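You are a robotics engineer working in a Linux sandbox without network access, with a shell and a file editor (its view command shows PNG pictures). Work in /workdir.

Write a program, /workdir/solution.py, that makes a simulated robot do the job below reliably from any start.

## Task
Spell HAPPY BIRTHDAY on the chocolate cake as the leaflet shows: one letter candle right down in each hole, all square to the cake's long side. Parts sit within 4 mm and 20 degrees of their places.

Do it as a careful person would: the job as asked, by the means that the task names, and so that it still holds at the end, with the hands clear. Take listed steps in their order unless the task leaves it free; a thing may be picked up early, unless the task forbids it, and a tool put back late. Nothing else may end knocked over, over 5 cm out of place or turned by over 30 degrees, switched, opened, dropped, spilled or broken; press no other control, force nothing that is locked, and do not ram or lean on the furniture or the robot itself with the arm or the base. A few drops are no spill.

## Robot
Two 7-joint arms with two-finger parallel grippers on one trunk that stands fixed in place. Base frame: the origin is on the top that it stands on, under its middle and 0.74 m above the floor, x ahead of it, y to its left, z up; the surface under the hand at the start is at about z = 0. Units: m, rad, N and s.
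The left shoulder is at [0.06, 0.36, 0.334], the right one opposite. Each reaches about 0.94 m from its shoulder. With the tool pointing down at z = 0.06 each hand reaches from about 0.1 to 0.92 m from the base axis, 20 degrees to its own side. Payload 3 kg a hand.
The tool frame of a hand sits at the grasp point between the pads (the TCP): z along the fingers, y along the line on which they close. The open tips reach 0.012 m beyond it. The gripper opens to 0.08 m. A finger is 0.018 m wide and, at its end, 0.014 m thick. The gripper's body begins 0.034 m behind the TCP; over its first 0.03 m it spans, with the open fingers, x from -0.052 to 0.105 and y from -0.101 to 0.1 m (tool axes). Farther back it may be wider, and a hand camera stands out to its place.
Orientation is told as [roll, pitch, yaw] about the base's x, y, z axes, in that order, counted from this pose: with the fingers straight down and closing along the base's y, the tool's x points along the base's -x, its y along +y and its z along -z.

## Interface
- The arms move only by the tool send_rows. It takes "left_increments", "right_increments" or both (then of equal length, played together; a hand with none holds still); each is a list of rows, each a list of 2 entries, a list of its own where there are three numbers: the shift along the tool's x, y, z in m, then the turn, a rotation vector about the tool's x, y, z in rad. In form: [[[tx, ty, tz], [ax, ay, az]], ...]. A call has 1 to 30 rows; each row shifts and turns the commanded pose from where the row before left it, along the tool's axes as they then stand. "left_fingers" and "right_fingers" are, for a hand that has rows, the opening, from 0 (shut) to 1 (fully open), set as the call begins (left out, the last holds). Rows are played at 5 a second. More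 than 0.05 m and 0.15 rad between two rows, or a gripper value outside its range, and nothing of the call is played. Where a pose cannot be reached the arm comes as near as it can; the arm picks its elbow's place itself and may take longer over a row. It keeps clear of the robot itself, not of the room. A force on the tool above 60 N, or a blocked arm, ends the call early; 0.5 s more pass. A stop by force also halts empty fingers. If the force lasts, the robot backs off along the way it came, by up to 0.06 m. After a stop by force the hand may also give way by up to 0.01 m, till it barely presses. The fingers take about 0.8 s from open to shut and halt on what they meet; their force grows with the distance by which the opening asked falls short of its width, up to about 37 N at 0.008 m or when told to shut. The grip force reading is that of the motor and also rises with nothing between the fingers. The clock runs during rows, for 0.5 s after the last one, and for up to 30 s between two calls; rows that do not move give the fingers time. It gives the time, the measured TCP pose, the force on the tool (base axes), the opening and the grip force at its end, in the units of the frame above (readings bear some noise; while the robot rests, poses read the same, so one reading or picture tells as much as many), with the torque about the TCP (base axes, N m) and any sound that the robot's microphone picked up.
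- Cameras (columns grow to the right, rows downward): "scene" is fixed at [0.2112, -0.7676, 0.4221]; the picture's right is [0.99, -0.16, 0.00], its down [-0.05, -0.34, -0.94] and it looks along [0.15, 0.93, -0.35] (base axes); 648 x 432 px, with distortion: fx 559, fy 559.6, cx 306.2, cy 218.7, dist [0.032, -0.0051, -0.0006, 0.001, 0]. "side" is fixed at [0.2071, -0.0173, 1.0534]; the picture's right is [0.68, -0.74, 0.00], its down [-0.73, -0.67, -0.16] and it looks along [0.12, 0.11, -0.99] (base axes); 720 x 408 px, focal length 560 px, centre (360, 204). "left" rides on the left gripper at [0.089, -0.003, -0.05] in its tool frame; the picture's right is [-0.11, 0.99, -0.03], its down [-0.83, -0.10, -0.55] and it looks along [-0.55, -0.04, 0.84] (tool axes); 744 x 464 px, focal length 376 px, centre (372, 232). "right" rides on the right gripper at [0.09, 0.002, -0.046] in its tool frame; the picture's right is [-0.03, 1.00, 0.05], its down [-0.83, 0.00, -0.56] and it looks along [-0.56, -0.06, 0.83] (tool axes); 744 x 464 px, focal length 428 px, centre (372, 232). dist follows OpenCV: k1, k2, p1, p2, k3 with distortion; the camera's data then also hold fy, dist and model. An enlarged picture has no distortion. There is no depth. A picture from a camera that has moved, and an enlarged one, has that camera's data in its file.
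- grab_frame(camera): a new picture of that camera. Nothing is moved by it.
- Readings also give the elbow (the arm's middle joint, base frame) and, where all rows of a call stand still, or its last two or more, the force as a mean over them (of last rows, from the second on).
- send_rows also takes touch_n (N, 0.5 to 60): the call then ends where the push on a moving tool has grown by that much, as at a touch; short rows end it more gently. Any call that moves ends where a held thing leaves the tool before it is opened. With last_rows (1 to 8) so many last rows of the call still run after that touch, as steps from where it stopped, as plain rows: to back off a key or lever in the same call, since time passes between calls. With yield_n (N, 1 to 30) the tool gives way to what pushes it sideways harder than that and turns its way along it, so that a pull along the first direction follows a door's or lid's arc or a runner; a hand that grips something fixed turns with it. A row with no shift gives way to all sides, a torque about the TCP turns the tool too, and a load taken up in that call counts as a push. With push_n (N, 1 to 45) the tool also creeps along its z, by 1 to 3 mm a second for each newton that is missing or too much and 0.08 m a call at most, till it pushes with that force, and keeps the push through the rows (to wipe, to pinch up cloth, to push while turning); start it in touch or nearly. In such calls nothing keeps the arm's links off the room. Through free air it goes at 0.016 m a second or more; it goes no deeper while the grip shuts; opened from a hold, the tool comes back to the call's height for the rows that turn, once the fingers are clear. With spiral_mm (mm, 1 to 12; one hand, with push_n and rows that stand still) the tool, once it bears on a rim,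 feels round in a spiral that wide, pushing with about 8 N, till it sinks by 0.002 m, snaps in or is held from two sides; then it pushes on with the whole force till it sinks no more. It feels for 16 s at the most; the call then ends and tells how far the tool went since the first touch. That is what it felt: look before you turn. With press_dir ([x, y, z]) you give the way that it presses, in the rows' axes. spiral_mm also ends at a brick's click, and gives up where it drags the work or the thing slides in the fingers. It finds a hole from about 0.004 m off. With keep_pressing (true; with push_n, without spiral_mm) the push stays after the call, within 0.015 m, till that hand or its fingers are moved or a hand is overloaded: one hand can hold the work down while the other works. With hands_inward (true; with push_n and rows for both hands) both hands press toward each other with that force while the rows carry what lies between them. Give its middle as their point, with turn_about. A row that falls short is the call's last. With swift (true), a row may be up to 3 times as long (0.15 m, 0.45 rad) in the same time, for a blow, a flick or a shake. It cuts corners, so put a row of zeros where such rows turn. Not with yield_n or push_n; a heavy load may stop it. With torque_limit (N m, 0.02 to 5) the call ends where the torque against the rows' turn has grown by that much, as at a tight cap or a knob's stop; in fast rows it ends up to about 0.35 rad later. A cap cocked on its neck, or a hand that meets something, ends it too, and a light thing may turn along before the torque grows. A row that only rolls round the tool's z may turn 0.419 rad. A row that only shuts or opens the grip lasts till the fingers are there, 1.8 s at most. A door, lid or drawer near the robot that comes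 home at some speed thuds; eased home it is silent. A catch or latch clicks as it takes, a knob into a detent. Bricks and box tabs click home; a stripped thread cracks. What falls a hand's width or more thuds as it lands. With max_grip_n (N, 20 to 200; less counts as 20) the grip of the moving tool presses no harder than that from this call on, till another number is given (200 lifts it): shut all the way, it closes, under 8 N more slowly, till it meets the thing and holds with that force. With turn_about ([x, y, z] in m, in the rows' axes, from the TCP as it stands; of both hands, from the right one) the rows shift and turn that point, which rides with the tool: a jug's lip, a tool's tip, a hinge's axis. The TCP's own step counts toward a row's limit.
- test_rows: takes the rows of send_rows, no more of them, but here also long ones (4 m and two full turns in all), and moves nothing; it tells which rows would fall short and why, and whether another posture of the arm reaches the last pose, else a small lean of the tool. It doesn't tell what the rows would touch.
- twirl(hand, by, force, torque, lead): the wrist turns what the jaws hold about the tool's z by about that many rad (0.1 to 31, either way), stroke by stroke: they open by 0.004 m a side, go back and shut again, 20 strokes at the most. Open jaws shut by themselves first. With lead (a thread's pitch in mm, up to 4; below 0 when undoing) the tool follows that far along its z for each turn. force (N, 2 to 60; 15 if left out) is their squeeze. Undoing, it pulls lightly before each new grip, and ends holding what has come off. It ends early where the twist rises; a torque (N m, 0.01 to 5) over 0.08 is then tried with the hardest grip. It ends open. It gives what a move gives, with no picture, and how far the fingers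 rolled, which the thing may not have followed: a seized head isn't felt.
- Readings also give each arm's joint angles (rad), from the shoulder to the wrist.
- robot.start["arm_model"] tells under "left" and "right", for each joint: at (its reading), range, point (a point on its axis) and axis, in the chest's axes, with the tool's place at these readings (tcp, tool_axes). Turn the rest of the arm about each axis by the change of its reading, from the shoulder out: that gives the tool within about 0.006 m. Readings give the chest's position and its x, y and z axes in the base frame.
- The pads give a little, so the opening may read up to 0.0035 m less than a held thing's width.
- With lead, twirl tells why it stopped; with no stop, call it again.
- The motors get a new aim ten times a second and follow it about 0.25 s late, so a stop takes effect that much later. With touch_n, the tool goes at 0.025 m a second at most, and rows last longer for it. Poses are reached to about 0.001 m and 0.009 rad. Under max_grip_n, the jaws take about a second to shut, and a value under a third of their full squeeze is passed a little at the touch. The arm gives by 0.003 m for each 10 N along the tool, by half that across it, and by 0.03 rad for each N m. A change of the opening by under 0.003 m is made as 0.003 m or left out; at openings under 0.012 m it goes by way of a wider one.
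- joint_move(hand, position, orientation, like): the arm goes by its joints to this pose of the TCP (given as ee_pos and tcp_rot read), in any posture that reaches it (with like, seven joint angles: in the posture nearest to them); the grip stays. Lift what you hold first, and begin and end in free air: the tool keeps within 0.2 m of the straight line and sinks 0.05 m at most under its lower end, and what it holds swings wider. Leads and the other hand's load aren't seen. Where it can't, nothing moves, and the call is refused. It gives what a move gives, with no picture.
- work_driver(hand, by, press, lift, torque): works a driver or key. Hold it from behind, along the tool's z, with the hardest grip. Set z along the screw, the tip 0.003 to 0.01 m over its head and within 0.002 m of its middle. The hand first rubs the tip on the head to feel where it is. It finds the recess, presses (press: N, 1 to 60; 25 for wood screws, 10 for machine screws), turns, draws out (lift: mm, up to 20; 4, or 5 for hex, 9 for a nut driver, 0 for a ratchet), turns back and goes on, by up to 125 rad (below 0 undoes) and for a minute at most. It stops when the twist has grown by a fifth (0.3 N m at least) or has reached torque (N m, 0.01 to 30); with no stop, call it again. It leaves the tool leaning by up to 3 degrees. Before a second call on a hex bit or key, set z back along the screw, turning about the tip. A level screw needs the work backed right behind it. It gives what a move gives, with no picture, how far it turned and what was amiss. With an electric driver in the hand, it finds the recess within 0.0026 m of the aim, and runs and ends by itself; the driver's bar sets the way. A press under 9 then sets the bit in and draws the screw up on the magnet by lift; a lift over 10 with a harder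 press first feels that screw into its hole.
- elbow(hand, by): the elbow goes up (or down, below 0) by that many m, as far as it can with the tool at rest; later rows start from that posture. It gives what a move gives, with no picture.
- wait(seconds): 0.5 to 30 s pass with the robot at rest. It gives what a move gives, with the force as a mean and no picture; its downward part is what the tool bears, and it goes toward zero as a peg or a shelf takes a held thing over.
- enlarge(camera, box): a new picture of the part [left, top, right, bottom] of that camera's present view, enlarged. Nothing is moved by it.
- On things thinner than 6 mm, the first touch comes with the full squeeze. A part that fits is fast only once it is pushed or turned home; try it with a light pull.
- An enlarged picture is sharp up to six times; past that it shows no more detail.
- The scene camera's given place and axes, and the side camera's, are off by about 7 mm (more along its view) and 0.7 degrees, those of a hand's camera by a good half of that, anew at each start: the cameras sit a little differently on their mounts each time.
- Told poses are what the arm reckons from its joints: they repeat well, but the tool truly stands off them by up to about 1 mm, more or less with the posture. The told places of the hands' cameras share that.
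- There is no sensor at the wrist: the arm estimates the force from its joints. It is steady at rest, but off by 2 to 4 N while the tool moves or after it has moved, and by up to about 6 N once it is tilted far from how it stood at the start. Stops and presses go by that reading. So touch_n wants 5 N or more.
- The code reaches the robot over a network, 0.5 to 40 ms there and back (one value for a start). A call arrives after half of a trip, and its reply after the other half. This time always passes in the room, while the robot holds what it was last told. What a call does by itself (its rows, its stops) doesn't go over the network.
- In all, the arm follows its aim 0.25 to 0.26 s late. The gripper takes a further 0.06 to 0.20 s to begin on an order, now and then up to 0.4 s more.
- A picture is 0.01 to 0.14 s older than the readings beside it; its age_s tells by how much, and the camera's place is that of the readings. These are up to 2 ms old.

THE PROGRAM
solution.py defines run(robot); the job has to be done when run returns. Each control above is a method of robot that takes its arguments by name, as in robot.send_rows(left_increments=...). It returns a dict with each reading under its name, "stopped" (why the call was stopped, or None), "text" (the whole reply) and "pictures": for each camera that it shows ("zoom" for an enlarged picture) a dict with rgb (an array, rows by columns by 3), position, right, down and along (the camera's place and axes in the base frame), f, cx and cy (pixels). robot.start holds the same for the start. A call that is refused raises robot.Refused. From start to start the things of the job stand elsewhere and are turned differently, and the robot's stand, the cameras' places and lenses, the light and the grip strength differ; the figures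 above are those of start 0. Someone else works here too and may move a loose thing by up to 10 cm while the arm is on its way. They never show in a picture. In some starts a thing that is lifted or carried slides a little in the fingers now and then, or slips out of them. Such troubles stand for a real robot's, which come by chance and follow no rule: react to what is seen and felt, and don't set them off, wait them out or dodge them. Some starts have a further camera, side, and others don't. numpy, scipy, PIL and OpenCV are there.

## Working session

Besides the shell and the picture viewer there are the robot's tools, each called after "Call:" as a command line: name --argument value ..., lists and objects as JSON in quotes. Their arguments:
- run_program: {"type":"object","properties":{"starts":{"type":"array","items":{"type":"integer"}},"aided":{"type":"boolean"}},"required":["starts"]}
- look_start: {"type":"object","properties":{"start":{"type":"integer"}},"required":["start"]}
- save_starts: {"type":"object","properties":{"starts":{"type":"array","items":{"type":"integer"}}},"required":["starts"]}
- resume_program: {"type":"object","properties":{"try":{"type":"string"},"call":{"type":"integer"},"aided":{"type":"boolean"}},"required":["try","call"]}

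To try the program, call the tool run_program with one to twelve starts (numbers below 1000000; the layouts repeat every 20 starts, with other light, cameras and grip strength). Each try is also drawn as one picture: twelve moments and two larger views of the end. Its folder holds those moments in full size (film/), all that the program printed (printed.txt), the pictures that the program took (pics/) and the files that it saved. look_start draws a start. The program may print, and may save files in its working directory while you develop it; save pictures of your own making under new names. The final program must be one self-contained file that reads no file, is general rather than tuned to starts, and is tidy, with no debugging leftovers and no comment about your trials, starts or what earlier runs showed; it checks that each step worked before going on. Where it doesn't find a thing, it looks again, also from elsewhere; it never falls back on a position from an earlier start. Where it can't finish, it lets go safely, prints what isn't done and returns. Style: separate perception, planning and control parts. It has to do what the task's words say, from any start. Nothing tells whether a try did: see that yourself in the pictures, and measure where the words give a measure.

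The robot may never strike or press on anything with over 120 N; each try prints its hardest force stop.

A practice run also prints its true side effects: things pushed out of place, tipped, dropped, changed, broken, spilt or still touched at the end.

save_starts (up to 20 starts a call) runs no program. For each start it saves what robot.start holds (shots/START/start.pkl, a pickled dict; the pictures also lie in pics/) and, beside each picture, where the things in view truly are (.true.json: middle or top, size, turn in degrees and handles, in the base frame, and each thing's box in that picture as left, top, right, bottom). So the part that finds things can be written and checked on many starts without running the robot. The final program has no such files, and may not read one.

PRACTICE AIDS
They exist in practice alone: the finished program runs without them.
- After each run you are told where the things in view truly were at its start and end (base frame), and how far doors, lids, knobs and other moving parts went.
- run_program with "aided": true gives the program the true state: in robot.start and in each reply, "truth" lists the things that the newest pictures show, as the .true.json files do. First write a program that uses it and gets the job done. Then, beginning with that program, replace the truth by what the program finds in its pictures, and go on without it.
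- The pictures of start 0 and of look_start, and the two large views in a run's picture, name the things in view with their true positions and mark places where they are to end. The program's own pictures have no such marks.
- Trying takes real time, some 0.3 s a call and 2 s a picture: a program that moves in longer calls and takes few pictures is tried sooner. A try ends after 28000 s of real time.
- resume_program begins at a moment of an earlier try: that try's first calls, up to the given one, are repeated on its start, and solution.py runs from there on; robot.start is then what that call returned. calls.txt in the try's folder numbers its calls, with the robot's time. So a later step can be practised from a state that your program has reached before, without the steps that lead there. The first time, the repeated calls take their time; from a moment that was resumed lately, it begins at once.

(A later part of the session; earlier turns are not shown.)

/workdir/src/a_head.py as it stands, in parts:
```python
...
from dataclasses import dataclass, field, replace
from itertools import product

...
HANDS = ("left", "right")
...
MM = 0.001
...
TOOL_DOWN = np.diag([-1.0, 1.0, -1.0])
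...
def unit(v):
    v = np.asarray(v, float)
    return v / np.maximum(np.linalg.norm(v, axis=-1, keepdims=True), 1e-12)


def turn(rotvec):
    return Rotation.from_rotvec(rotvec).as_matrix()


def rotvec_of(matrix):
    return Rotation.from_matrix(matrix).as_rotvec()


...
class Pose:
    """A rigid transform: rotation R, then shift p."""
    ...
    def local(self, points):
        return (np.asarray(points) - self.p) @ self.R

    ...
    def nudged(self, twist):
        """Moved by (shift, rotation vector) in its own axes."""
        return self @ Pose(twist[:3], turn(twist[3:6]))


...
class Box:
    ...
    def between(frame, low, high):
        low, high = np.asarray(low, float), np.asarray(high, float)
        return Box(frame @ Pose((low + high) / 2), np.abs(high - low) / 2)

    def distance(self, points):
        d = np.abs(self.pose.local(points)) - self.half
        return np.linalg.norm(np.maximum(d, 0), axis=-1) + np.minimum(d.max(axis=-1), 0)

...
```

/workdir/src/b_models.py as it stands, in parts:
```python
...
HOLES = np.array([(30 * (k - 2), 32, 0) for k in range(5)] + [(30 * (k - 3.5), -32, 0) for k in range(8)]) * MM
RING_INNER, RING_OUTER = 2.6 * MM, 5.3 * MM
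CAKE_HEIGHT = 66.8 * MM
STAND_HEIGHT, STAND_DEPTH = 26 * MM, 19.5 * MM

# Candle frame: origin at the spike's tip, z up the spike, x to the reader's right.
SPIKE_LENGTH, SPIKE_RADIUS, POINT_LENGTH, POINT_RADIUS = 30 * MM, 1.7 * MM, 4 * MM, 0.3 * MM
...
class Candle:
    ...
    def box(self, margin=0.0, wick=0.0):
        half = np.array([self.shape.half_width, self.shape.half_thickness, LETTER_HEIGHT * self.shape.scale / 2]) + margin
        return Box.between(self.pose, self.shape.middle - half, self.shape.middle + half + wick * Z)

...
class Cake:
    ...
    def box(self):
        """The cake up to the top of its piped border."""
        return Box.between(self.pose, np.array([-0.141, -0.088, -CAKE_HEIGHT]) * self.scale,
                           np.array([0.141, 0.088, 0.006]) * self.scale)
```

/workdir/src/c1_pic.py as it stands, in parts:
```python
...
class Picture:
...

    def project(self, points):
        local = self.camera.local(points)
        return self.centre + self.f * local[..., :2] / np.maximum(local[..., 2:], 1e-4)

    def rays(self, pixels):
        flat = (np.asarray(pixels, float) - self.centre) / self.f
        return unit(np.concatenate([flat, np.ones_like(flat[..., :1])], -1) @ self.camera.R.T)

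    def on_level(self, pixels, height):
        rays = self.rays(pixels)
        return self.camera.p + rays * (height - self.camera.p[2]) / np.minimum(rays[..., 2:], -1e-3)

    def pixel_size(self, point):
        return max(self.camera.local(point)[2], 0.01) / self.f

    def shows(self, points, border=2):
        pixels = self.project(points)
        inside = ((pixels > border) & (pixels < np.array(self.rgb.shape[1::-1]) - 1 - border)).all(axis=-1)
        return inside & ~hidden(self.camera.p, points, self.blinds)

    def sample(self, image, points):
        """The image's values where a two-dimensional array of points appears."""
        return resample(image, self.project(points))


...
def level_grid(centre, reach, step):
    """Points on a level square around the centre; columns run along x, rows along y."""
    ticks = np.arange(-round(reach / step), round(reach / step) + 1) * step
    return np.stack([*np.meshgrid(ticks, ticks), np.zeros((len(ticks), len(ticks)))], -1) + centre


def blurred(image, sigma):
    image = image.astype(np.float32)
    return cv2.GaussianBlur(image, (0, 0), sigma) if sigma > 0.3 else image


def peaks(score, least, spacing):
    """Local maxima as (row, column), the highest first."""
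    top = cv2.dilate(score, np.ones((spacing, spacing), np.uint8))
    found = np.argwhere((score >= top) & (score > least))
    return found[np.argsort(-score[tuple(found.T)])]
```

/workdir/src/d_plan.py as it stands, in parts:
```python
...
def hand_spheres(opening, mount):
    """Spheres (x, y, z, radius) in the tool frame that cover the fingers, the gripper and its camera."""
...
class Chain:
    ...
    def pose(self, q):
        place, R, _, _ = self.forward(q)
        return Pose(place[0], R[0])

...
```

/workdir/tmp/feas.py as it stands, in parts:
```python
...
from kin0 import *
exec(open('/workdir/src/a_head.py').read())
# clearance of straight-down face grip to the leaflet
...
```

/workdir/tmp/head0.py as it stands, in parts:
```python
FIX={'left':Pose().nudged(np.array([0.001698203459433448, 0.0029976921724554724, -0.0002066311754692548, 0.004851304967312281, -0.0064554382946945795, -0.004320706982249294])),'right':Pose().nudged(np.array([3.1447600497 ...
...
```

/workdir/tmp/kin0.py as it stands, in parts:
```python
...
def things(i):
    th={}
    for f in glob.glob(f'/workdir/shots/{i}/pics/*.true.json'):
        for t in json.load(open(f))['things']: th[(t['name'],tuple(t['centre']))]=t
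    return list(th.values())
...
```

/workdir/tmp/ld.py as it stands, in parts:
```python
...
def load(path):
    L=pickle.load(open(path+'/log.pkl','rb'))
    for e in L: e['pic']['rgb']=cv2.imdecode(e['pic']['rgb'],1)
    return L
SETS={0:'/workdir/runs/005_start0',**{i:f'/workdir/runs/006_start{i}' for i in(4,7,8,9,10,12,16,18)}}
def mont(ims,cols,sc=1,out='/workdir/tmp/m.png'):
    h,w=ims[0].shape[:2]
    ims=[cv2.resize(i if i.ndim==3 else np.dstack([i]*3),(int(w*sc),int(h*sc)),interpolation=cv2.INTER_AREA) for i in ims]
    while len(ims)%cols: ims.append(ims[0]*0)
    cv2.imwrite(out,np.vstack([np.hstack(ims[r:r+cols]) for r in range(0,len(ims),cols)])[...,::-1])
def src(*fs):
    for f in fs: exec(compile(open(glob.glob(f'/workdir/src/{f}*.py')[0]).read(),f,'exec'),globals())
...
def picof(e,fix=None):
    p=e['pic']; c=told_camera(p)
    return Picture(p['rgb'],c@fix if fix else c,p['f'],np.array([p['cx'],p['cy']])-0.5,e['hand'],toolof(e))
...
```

```bash
cd /workdir; cat > tmp/t3.py <<'E'
exec(open('/workdir/tmp/ld.py').read()); src('a_','b_','c1','c2','c3')
cal=pickle.load(open('/workdir/tmp/cal2.pkl','rb')); ims=[]
for i in (4,10,16):
    x=cal[i][0]; FIX={'left':Pose().nudged(x[8:14]),'right':Pose().nudged(x[21:27])}; s=x[6]/0.03
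    cake=Cake(Pose(*cal[i][1]),s); L=load(SETS[i])
    G=cake.pose(level_grid(np.array([0,0,0.002]),0.16,0.0005)[100:-100]*s)
    T=[];
    for e in L:
        if e['tag']=='cake':
            p=picof(e,FIX[e['hand']]); t=p.sample(p.rgb,G).astype(float); t[~p.shows(G)]=np.nan; T.append(t)
    m=np.nan_to_num(np.nanmedian(T,0)); ims.append(m.astype(np.uint8))
    g=m[...,1]; px=g[120:320].mean(0); py=g[:,150:490].mean(1)
    def cen(p,c,a,b): w=np.maximum(p[a:b]-(p[a:b].max()+p[a:b].min())/2,0); return ((np.arange(a,b)@w/w.sum()-c)/2).round(1),(w>0).sum()/2
    print(i,cen(px,320,35,80),cen(px,320,560,605),cen(py,220,40,85),cen(py,220,355,400))
mont(ims,3,0.8)
E
python tmp/t3.py 2>/dev/null
```

```text
4 (np.float64(-128.4), np.float64(8.0)) (np.float64(132.2), np.float64(17.5)) (np.float64(-75.5), np.float64(7.5)) (np.float64(79.6), np.float64(17.0))
10 (np.float64(-128.5), np.float64(8.5)) (np.float64(132.4), np.float64(17.0)) (np.float64(-75.8), np.float64(6.5)) (np.float64(74.9), np.float64(6.5))
16 (np.float64(-128.8), np.float64(7.5)) (np.float64(130.7), np.float64(17.5)) (np.float64(-76.3), np.float64(12.0)) (np.float64(75.4), np.float64(7.5))
```

View /workdir/tmp/m.png

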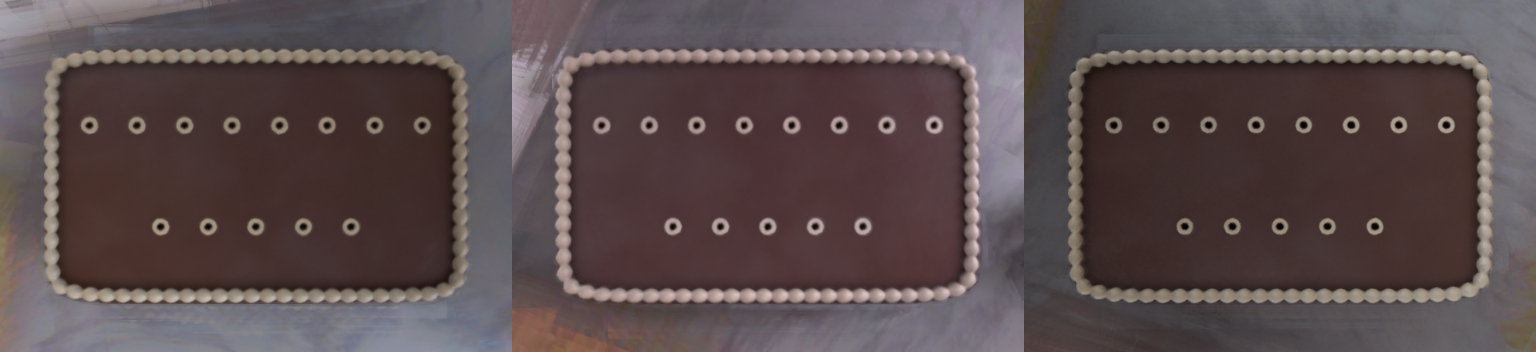

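```bash
cd /workdir; cat > src/c2_cake.py <<'E'
# ======================================================================================
# Perception: the cake, the cameras' mounts and the leaflet
# ======================================================================================

def find_marks(picture, centre, reach, profile, least):
    """Pixels of the middles of round marks, level with the centre, whose brightness by radius is profile."""
    size = picture.pixel_size(centre)
    step = np.clip(0.6 * size, 0.4 * MM, 0.8 * MM)
    grid = level_grid(centre, reach, step)
    top = picture.sample(blurred(picture.rgb[..., 1], 0.5 * step / size), grid)
    mark = np.interp(np.linalg.norm(level_grid(np.zeros(3), 7.6 * MM, step), axis=-1), *profile)
    score = cv2.matchTemplate(blurred(top, 1), blurred(mark, np.hypot(1, 0.7 * size / step)), cv2.TM_CCOEFF_NORMED)
    found = []
    for row, column in peaks(score[1:-1, 1:-1], least, 15)[:60] + 1:
        near = score[row - 1:row + 2, column - 1:column + 2]
        offset = [0.5 * (a - c) / min(a - 2 * b + c, -1e-6) for a, b, c in (near[1], near[:, 1])]
        point = grid[row + len(mark) // 2, column + len(mark) // 2] + step * np.clip([*offset, 0], -1, 1)
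        if picture.shows(point + 6 * MM * np.array([X, Y, -X, -Y])).all():
            found.append(picture.project(point))
    return np.reshape(found, (-1, 2))


def find_rings(picture, centre, reach, scale):
    """Pixels of the middles of the rings round the cake's empty holes."""
    radii = np.repeat([RING_INNER, RING_OUTER], 2) * scale + np.tile([-0.2, 0.2], 2) * MM
    return find_marks(picture, centre, reach, (radii, [-0.25, 1, 1, 0]), 0.8)


def match_rings(picture, cake, numbers, centre, reach, tolerance):
    """Pixels of the rings that lie near one of these holes, and the numbers of their holes."""
    pixels = find_rings(picture, centre, reach, cake.scale)
    gaps = np.linalg.norm(picture.on_level(pixels, cake.pose.p[2])[:, None] - cake.holes[numbers], axis=2)
    near = gaps.min(1) < tolerance
    return pixels[near], np.array(numbers)[gaps.argmin(1)[near]]


def find_cake(picture, centre, scales, empty):
    """The cake that best explains the rings and the piped border in a picture, with a score up to 2."""
    step, reach = MM, 0.32
    rings = picture.on_level(find_rings(picture, centre, reach, np.mean(scales)), centre[2])
    if not len(rings):
        return 0.0, None
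    grid = level_grid(centre, reach, step)
    light = np.where(picture.shows(grid), np.log(blurred(picture.sample(picture.rgb[..., 1], grid), 1.5) + 8), np.nan)

    def flat(points):
        return points[..., 0] + 1j * points[..., 1]

    def light_at(places):
        cells = np.rint((places - flat(grid[0, 0])) / step)
        return light[cells.imag.astype(int).clip(0, len(grid) - 1), cells.real.astype(int).clip(0, len(grid) - 1)]

    holes, rings = flat(HOLES[empty]), flat(rings)
    headings = np.outer(scales, np.exp(1j * np.radians(np.arange(360)))).ravel()
    best = (0.0, None)
    for ring, hole in product(rings[:5], holes):
        origins = ring - headings * hole
        gaps = np.abs((origins[:, None] + headings[:, None] * holes)[..., None] - rings).min(2)
        score = np.exp(-0.5 * (gaps / (3 * MM)) ** 2).mean(1)
        border, inside = (light_at(origins[:, None] + headings[:, None] * flat(line)) for line in (BORDER, INSIDE_BORDER))
        score += np.nan_to_num(np.tanh((border - inside) / 0.5)).mean(1)
        k = score.argmax()
        if score[k] > best[0]:
            pose = Pose([origins[k].real, origins[k].imag, centre[2]], turn(Z * np.angle(headings[k])))
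            best = (score[k], Cake(pose, abs(headings[k])))
    return best


def adjust_cake(pictures, cake, empty, tolerance, calibrate):
    """Fits the cake to the rings. Calibrating also fits its height, its scale and a shift of each camera on its mount."""
    seen = [(picture, *match_rings(picture, cake, empty, cake.pose.p, 0.14, tolerance)) for picture in pictures]
    spread = np.r_[0.02, 0.02, 0.02, np.r_[0.02, 0.1, np.tile([0.005] * 3 + [0.01] * 3, 2)] * calibrate]

    def unpack(x):
        x = x * spread
        moved = Cake(cake.pose.nudged([x[0], x[1], x[3], 0, 0, x[2]]), cake.scale + x[4])
        return moved, {hand: Pose().nudged(twist) for hand, twist in zip(HANDS, x[5:].reshape(2, 6))}

    def errors(x):
        moved, shifts = unpack(x)
        gaps = np.concatenate([(picture.remounted(shifts[picture.hand]).project(moved.holes[numbers]) - pixels).ravel()
                               * picture.pixel_size(cake.pose.p) / (0.5 * MM) for picture, pixels, numbers in seen])
        return np.r_[gaps / (1 + (gaps / 4) ** 2) ** 0.25, x]

    return unpack(least_squares(errors, np.zeros(len(spread))).x)


def registered(picture, points, pixels, target):
    """The picture with its camera set so that the points fall on the pixels, best of all near the target."""
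    spread = 0.05 * MM + 0.003 * np.linalg.norm(points - target, axis=1, keepdims=True)

    def errors(twist):
        gaps = (picture.remounted(Pose().nudged(twist)).project(points) - pixels) * picture.pixel_size(target)
        return np.r_[(gaps / spread).ravel(), twist[:3] / MM, twist[3:] / 0.003]

    return picture.remounted(Pose().nudged(least_squares(errors, np.zeros(6), x_scale=MM).x))


def stereo_points(pictures):
    """Points in space from the features that pairs of pictures share."""
    sift, matcher = cv2.SIFT_create(2500, contrastThreshold=0.02), cv2.BFMatcher()
    features = []
    for picture in pictures:
        keys, descriptors = sift.detectAndCompute(cv2.cvtColor(picture.rgb, cv2.COLOR_RGB2GRAY), None)
        if len(keys) > 10:
            features.append((picture.camera.p, picture.rays([key.pt for key in keys]), descriptors))
    points = [np.zeros((0, 3))]
    for (eye_a, rays_a, marks_a), (eye_b, rays_b, marks_b) in combinations(features, 2):
        pairs = [(m.queryIdx, m.trainIdx) for m, n in matcher.knnMatch(marks_a, marks_b, 2) if m.distance < 0.75 * n.distance]
        a, b = (rays[index] for rays, index in zip((rays_a, rays_b), np.reshape(pairs, (-1, 2)).astype(int).T))
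        cosine, along_a, along_b = np.sum(a * b, 1), a @ (eye_b - eye_a), b @ (eye_a - eye_b)
        spread = np.maximum(1 - cosine ** 2, 1e-9)
        on_a = eye_a + a * ((along_a + cosine * along_b) / spread)[:, None]
        on_b = eye_b + b * ((along_b + cosine * along_a) / spread)[:, None]
        points.append(((on_a + on_b) / 2)[(np.linalg.norm(on_a - on_b, axis=1) < 5 * MM) & (spread > 0.02)])
    return np.vstack(points)


def find_leaflet(points, cake):
    """A box round the leaflet, a leaning sheet that stands on the table; None if it isn't among the points."""
    heights = points[:, 2] - cake.table_height
    points = points[(heights > 0.03) & (heights < 0.32) & (cake.box().distance(points) > 0.02)]
    high = points[points[:, 2] > cake.pose.p[2] + 0.02]
    if len(high) < 30:
        return None
    triples = high[np.random.default_rng(0).integers(len(high), size=(300, 3))]
    normals = unit(np.cross(triples[:, 1] - triples[:, 0], triples[:, 2] - triples[:, 0]))
    near = np.abs(normals @ points.T - np.sum(normals * triples[:, 0], 1, keepdims=True)) < 4 * MM
    sheet = points[near[(near.sum(1) * (np.abs(np.abs(normals[:, 2]) - 0.55) < 0.3)).argmax()]]
    if len(sheet) < 60:
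        return None
    normal = np.linalg.svd(sheet - sheet.mean(0), full_matrices=False)[2][2]
    normal *= np.sign(normal[2])
    across = unit(np.cross(Z, normal))
    upward = np.cross(normal, across)
    foot = sheet.mean(0) - upward * (sheet.mean(0)[2] - cake.table_height) / upward[2]
    frame = Pose(foot, np.c_[across, upward, normal])
    left, right = np.percentile(frame.local(sheet)[:, 0], [0.5, 99.5])
    width, length = LEAFLET_SIZE
    return Box.between(frame, [min(left, right - width), 0, -0.02], [max(right, left + width), length, 2 * MM])


E
python - <<'E'
s=open('/workdir/src/b_models.py').read()
s=s.replace('''CAKE_HEIGHT = 66.8 * MM
''','''BORDER, INSIDE_BORDER = (np.array([(t, side * (75.6 - inset), 0) for t in range(-110, 111, 20) for side in (-1, 1)]
                                  + [(side * (128.7 - inset), t, 0) for t in range(-56, 57, 14) for side in (-1, 1)]) * MM
                         for inset in (0, 9))
CAKE_HEIGHT, CAKE_DEPTH = 66.8 * MM, 24.8 * MM
''').replace('''19.5 * MM
''','''19.5 * MM
LEAFLET_SIZE = (0.44, 0.35)                 # at the most
''')
open('/workdir/src/b_models.py','w').write(s)
s=open('/workdir/src/a_head.py').read().replace('import product','import combinations, product'); open('/workdir/src/a_head.py','w').write(s)
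s=open('/workdir/src/c1_pic.py').read().replace('''    def project(self''','''    def remounted(self, shift):
        return replace(self, camera=self.camera @ shift)

    def project(self''',1); open('/workdir/src/c1_pic.py','w').write(s)
E
cat > tmp/t4.py <<'E'
exec(open('/workdir/tmp/ld.py').read()); src('a_','b_','c1','c2','c3')
cal=pickle.load(open('/workdir/tmp/cal2.pkl','rb')); ALL=list(range(13))
for i in SETS:
    L=load(SETS[i]); t0=time.time(); T=Pose(*cal[i][1]); s=cal[i][0][6]/0.03
    P=[picof(e) for e in L if e['tag'] in('survey','leaflet')]; C=[picof(e) for e in L if e['tag']=='cake']
    F=[find_cake(p,np.array([0.35,0,0.063]),np.arange(0.88,1.11,0.02),ALL) for p in P]
    def err(c): return f"{(T.local(c.pose.p)*1000).round(1)} {np.degrees(rotvec_of(T.R.T@c.pose.R)[2]):.1f} {c.scale-s:.3f}"
    cake=max(F,key=lambda f:f[0])[1]; print(i,[(round(float(f[0]),2),round(np.linalg.norm(f[1].pose.p-T.p)*1000) if f[1] else None) for f in F],round(time.time()-t0,1))
    def leaf():
        B=find_leaflet(stereo_points(P),cake); t=[t for t in things(i) if 'leaflet' in t['name']][0]
        Fr=Pose([*t['centre'][:2],t['foot_top_z'][0]],turn(Z*np.radians(t['yaw']))); w,d,h=t['size']
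        cs=B.pose.local(Fr(np.array([[-w/2,-d/2,0],[w/2,-d/2,0],[-w/2,d/2,h],[w/2,d/2,h]])))
        return t['size'],((B.half-np.abs(cs))[:,:2]*1000).round().ravel(),((B.half[2]-cs[:,2])*1000).round()
    cake,sh=adjust_cake(P,cake,ALL,0.014,True); P=[p.remounted(sh[p.hand]) for p in P]; C=[p.remounted(sh[p.hand]) for p in C]; print('   ',err(cake),*leaf())
    cake,sh=adjust_cake(P+C[::2],cake,ALL,0.01,True); P=[p.remounted(sh[p.hand]) for p in P]; print('   ',err(cake),*leaf(),round(time.time()-t0,1))
E
python tmp/t4.py
```

```text
0 [(1.95, 5), (1.79, 5), (1.87, 5), (1.49, 10), (1.94, 9), (1.94, 8)] 4.2
    [-0.6  0.6  0.4] 0.0 0.001 [0.42, 0.193, 0.265] [31.  0. 31.  1. 30. 24. 31. 23.] [ 4.  5. 38. 39.]
    [-0.1  0.1 -0.4] 0.0 0.001 [0.42, 0.193, 0.265] [30.  1. 31.  2. 30. 23. 32. 22.] [ 3.  5. 37. 38.] 5.7
4 [(1.71, 3), (1.92, 3), (1.9, 4), (1.96, 7), (1.91, 6), (1.96, 6)] 4.7
    [ 0.6  0.1 -0.1] 0.0 0.000 [0.42, 0.193, 0.265] [31.  2. 31.  1. 32. 22. 31. 23.] [ 5.  3. 39. 38.]
    [-0. -0. -0.] -0.0 0.000 [0.42, 0.193, 0.265] [31.  2. 32.  1. 31. 22. 31. 23.] [ 5.  4. 40. 39.] 6.1
7 [(1.95, 2), (1.45, 2), (1.16, 3), (1.9, 10), (1.55, 10), (1.26, 10)] 4.4
    [-1.5 -0.3  3.2] 0.1 -0.009 [0.42, 0.193, 0.265] [24.  2. 34. -3. 28. 22. 29. 27.] [13.  5. 50. 41.]
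    [ 0.1 -0.   1.2] 0.0 -0.003 [0.42, 0.193, 0.265] [23.  3. 32.  0. 25. 21. 30. 23.] [10.  5. 43. 39.] 5.9
8 [(1.61, 11), (1.84, 11), (1.62, 10), (1.94, 9), (1.79, 9), (1.67, 9)] 4.4
    [-0.2 -0.1  0.8] -0.0 -0.001 [0.42, 0.193, 0.265] [33.  2. 33.  1. 34. 22. 32. 22.] [ 6.  5. 40. 39.]
    [ 0.  -0.   0.2] -0.0 -0.000 [0.42, 0.193, 0.265] [32.  2. 32.  2. 33. 21. 32. 22.] [ 5.  4. 39. 38.] 5.7
9 [(1.36, 32), (1.84, 5), (1.44, 5), (1.96, 6), (1.27, 6), (1.19, 7)] 4.3
    [-0.2 -0.4  0.5] 0.0 -0.001 [0.42, 0.193, 0.265] [46.  2. 32.  1. 47. 22. 31. 23.] [ 7.  5. 41. 39.]
    [ 0.  -0.   0.3] -0.0 -0.000 [0.42, 0.193, 0.265] [44.  2. 32.  1. 45. 22. 31. 23.] [ 6.  4. 41. 39.] 5.6
10 [(1.52, 3), (1.45, 4), (0.96, 4), (1.93, 5), (0.97, 4), (0.84, 3)] 4.2
    [-0.3  0.5  1.5] -0.0 -0.001 [0.42, 0.193, 0.265] [32. -1. 30.  2. 29. 25. 33. 22.] [ 3.  9. 38. 43.]
    [ 0.  -0.   0.6] -0.0 -0.001 [0.42, 0.193, 0.265] [31. -0. 30.  2. 29. 24. 32. 22.] [ 3.  7. 38. 42.] 5.8
12 [(1.95, 5), (1.16, 4), (0.84, 4), (1.95, 6), (1.53, 7), (1.07, 7)] 4.1
    [-0.5  0.3  0.8] 0.0 0.001 [0.42, 0.193, 0.265] [33.  0. 31.  1. 32. 24. 32. 23.] [ 4.  6. 39. 41.]
    [ 0.1 -0.1  0.5] -0.0 -0.001 [0.42, 0.193, 0.265] [32.  0. 31.  2. 31. 24. 32. 23.] [ 4.  6. 40. 42.] 5.3
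16 [(1.58, 4), (1.94, 4), (1.86, 4), (1.9, 7), (1.56, 7), (1.53, 8)] 4.6
    [-1.1 -0.1  2.1] 0.1 -0.001 [0.42, 0.193, 0.265] [42. -2. 27.  3. 37. 27. 32. 21.] [ 3. 13. 39. 49.]
    [-0.1  0.1  0.7] 0.0 -0.001 [0.42, 0.193, 0.265] [41.  2. 32.  1. 42. 22. 31. 23.] [ 8.  6. 40. 39.] 5.8
18 [(1.92, 7), (1.55, 5), (1.55, 4), (1.92, 2), (1.93, 2), (1.94, 3)] 4.4
    [-0.8 -0.3  1. ] 0.0 -0.002 [0.42, 0.193, 0.265] [36.  2. 32.  0. 38. 22. 30. 24.] [ 8.  4. 43. 39.]
    [0.  0.  0.1] -0.0 -0.000 [0.42, 0.193, 0.265] [33.  3. 33.  1. 35. 21. 31. 23.] [ 7.  4. 41. 38.] 5.9
```

Call:
save_starts --starts '[20,28,29,30,49,50,32,27]'

```text
shots/20: start.pkl, pics/000_scene.true.json, pics/000_right.true.json, pics/000_left.true.json, pics/000_side.true.json
shots/28: start.pkl, pics/000_scene.true.json, pics/000_right.true.json, pics/000_left.true.json, pics/000_side.true.json
shots/29: start.pkl, pics/000_scene.true.json, pics/000_right.true.json, pics/000_left.true.json, pics/000_side.true.json
shots/30: start.pkl, pics/000_scene.true.json, pics/000_right.true.json, pics/000_left.true.json, pics/000_side.true.json
shots/49: start.pkl, pics/000_scene.true.json, pics/000_right.true.json, pics/000_left.true.json, pics/000_side.true.json
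shots/50: start.pkl, pics/000_scene.true.json, pics/000_right.true.json, pics/000_left.true.json, pics/000_side.true.json
shots/32: start.pkl, pics/000_scene.true.json, pics/000_right.true.json, pics/000_left.true.json, pics/000_side.true.json
shots/27: start.pkl, pics/000_scene.true.json, pics/000_right.true.json, pics/000_left.true.json, pics/000_side.true.json
```

```bash
cd /workdir; sed -i 's/LEAFLET_SIZE = (0.44, 0.35)  /LEAFLET_SIZE = (0.42, 0.315) /' src/b_models.py; cat > tmp/t5.py <<'E'
exec(open('/workdir/tmp/ld.py').read()); src('a_','b_','c1','c2','d_')
mount=Pose([0.089,0,-0.05],np.array([[0,1,0],[-.83,0,-.55],[-.55,0,.83]]).T)
for i in (0,20,8,28,9,29,49,10,30,50,12,32,7,27):
    T=things(i); print(i,' '.join(f"{t['name'].split()[1][:4]}:{int(t['centre'][0]*1000)},{int(t['centre'][1]*1000)},{int(t['yaw'])}" for t in sorted(T,key=lambda t:(t['name'],t['centre'])) if t['name'].split()[1] not in 'ahyti'),[t['size'] for t in T if 'cake' in t['name']])
for i in range(20):
    T=things(i); t=[t for t in T if 'leaflet' in t['name']][0]; c=[t for t in T if 'cake' in t['name']][0]
    Fr=Pose([*t['centre'][:2],t['foot_top_z'][0]],turn(Z*np.radians(t['yaw'])))@Pose([0,-0.0975,0],turn(X*np.radians(60)))
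    B=Box.between(Fr,[-0.21,0,-0.02],[0.21,0.306,0])
    cake=Cake(Pose([*c['centre'][:2],c['foot_top_z'][1]-0.006],turn(Z*np.radians(c['yaw']))),c['size'][0]/0.296)
    b=hand_spheres(0.02,mount)
    g=[max((B.distance(Pose(h+Z*0.029,cake.pose.R@turn(Z*k)@TOOL_DOWN)(b[:,:3]))-b[:,3]).min() for k in(0,np.pi)) for h in cake.holes]
    gs=[(max((B.distance(Pose(np.array(t['centre'])+Z*0.02,turn(Z*(k+np.radians(t['yaw'])))@TOOL_DOWN)(b[:,:3]))-b[:,3]).min() for k in(0,np.pi)),t['name'][7]) for t in T if 'letter' in t['name']]
    print(i,(np.sort(g)[:3]*1000).round(),np.argsort(g)[:3],[(round(a*1000),n) for a,n in sorted(gs)[:2]])
E
python tmp/t5.py
```

```text
0 gree:609,72,-84 shee:383,68,-81 cand:337,348,-90 b:260,288,-85 d:390,-176,-73 p:323,-245,-94 p:337,288,-89 r:240,-193,-87 [[0.3, 0.192, 0.074]]
20 gree:609,72,-84 shee:383,68,-81 cand:337,348,-90 b:260,288,-85 d:390,-176,-73 p:323,-245,-94 p:337,288,-89 r:240,-193,-87 [[0.3, 0.192, 0.074]]
8 gree:604,-21,-92 shee:347,-54,-82 cand:360,296,-110 b:273,268,-105 d:358,-317,-89 p:278,-360,-111 p:341,243,-119 r:217,-290,-104 [[0.284, 0.182, 0.07]]
28 gree:604,-21,-92 shee:347,-54,-82 cand:360,296,-110 b:273,268,-105 d:358,-317,-89 p:278,-360,-111 p:341,243,-119 r:217,-290,-104 [[0.284, 0.182, 0.07]]
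9 gree:555,-182,-100 shee:320,-93,-93 b:243,141,-109 d:332,-379,-84 p:249,-433,-106 p:321,132,-106 r:176,-363,-99 cand:248,-435,-96 [[0.31, 0.199, 0.077]]
29 gree:555,-182,-100 shee:320,-93,-93 cand:328,193,-97 b:243,141,-109 d:332,-379,-84 p:249,-433,-106 p:321,132,-106 r:176,-363,-99 [[0.31, 0.199, 0.077]]
49 gree:555,-182,-100 shee:320,-93,-93 cand:328,193,-97 b:243,141,-109 d:332,-379,-84 p:249,-433,-106 p:321,132,-106 r:176,-363,-99 [[0.31, 0.199, 0.077]]
10 gree:585,-73,-85 shee:289,-72,159 b:201,239,-96 d:450,-264,-80 p:276,225,-110 p:374,-323,-102 r:299,-260,-95 cand:373,-324,-92 [[0.299, 0.192, 0.074]]
30 gree:585,-73,-85 shee:289,-72,159 b:201,239,-96 d:450,-264,-80 p:276,225,-110 p:374,-323,-102 r:299,-260,-95 cand:373,-324,-92 [[0.299, 0.192, 0.074]]
50 gree:585,-73,-85 shee:289,-72,159 b:201,239,-96 d:450,-264,-80 p:276,225,-110 p:374,-323,-102 r:299,-260,-95 cand:373,-324,-92 [[0.299, 0.192, 0.074]]
12 gree:563,-18,-84 shee:285,28,-95 b:195,247,-76 d:390,-260,-77 p:272,259,-90 p:316,-322,-99 r:238,-262,-90 cand:315,-323,-89 [[0.302, 0.194, 0.074]]
32 gree:563,-18,-84 shee:285,28,-95 b:195,247,-76 d:390,-260,-77 p:272,259,-90 p:316,-322,-99 r:238,-262,-90 cand:315,-323,-89 [[0.302, 0.194, 0.074]]
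7 gree:620,113,-84 shee:306,39,-1 cand:322,410,-81 b:255,337,-76 d:497,-249,-82 p:332,350,-90 p:417,-306,-100 r:343,-239,-96 [[0.306, 0.197, 0.076]]
27 gree:620,113,-84 shee:306,39,-1 cand:322,410,-81 b:255,337,-76 d:497,-249,-82 p:332,350,-90 p:417,-306,-100 r:343,-239,-96 [[0.306, 0.197, 0.076]]
0 [60. 61. 62.] [4 3 2] [(28, 'a'), (56, 't')]
1 [76. 79. 82.] [0 1 2] [(73, 'd'), (84, 'h')]
2 [93. 94. 95.] [0 1 2] [(46, 'd'), (96, 'a')]
3 [115. 127. 134.] [ 4 12  3] [(69, 'a'), (85, 'd')]
4 [62. 66. 70.] [5 6 7] [(55, 'h'), (68, 'd')]
5 [57. 60. 63.] [0 1 2] [(72, 'i'), (75, 'h')]
6 [70. 78. 86.] [4 3 2] [(80, 'd'), (83, 'a')]
7 [127. 154. 160.] [12 11  4] [(63, 'a'), (108, 't')]
8 [80. 84. 89.] [4 3 2] [(53, 'a'), (54, 'y')]
9 [75. 78. 82.] [4 3 2] [(39, 'd'), (79, 'a')]
10 [ 93. 116. 140.] [5 6 7] [(7, 'd'), (36, 'h')]
11 [124. 126. 129.] [0 1 2] [(69, 'a'), (106, 't')]
12 [ 93.  99. 104.] [0 1 2] [(48, 'd'), (92, 'h')]
13 [109. 124. 126.] [ 4 12  3] [(50, 'a'), (58, 't')]
14 [66. 67. 68.] [0 1 2] [(53, 't'), (58, 'y')]
15 [76. 80. 84.] [4 3 2] [(62, 'h'), (65, 'd')]
16 [74. 81. 89.] [0 1 2] [(36, 'd'), (53, 'h')]
17 [81. 82. 82.] [0 1 2] [(51, 'd'), (95, 'a')]
18 [69. 74. 78.] [4 3 2] [(52, 'd'), (71, 'a')]
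19 [104. 109. 123.] [0 5 1] [(32, 'y'), (41, 't')]
```

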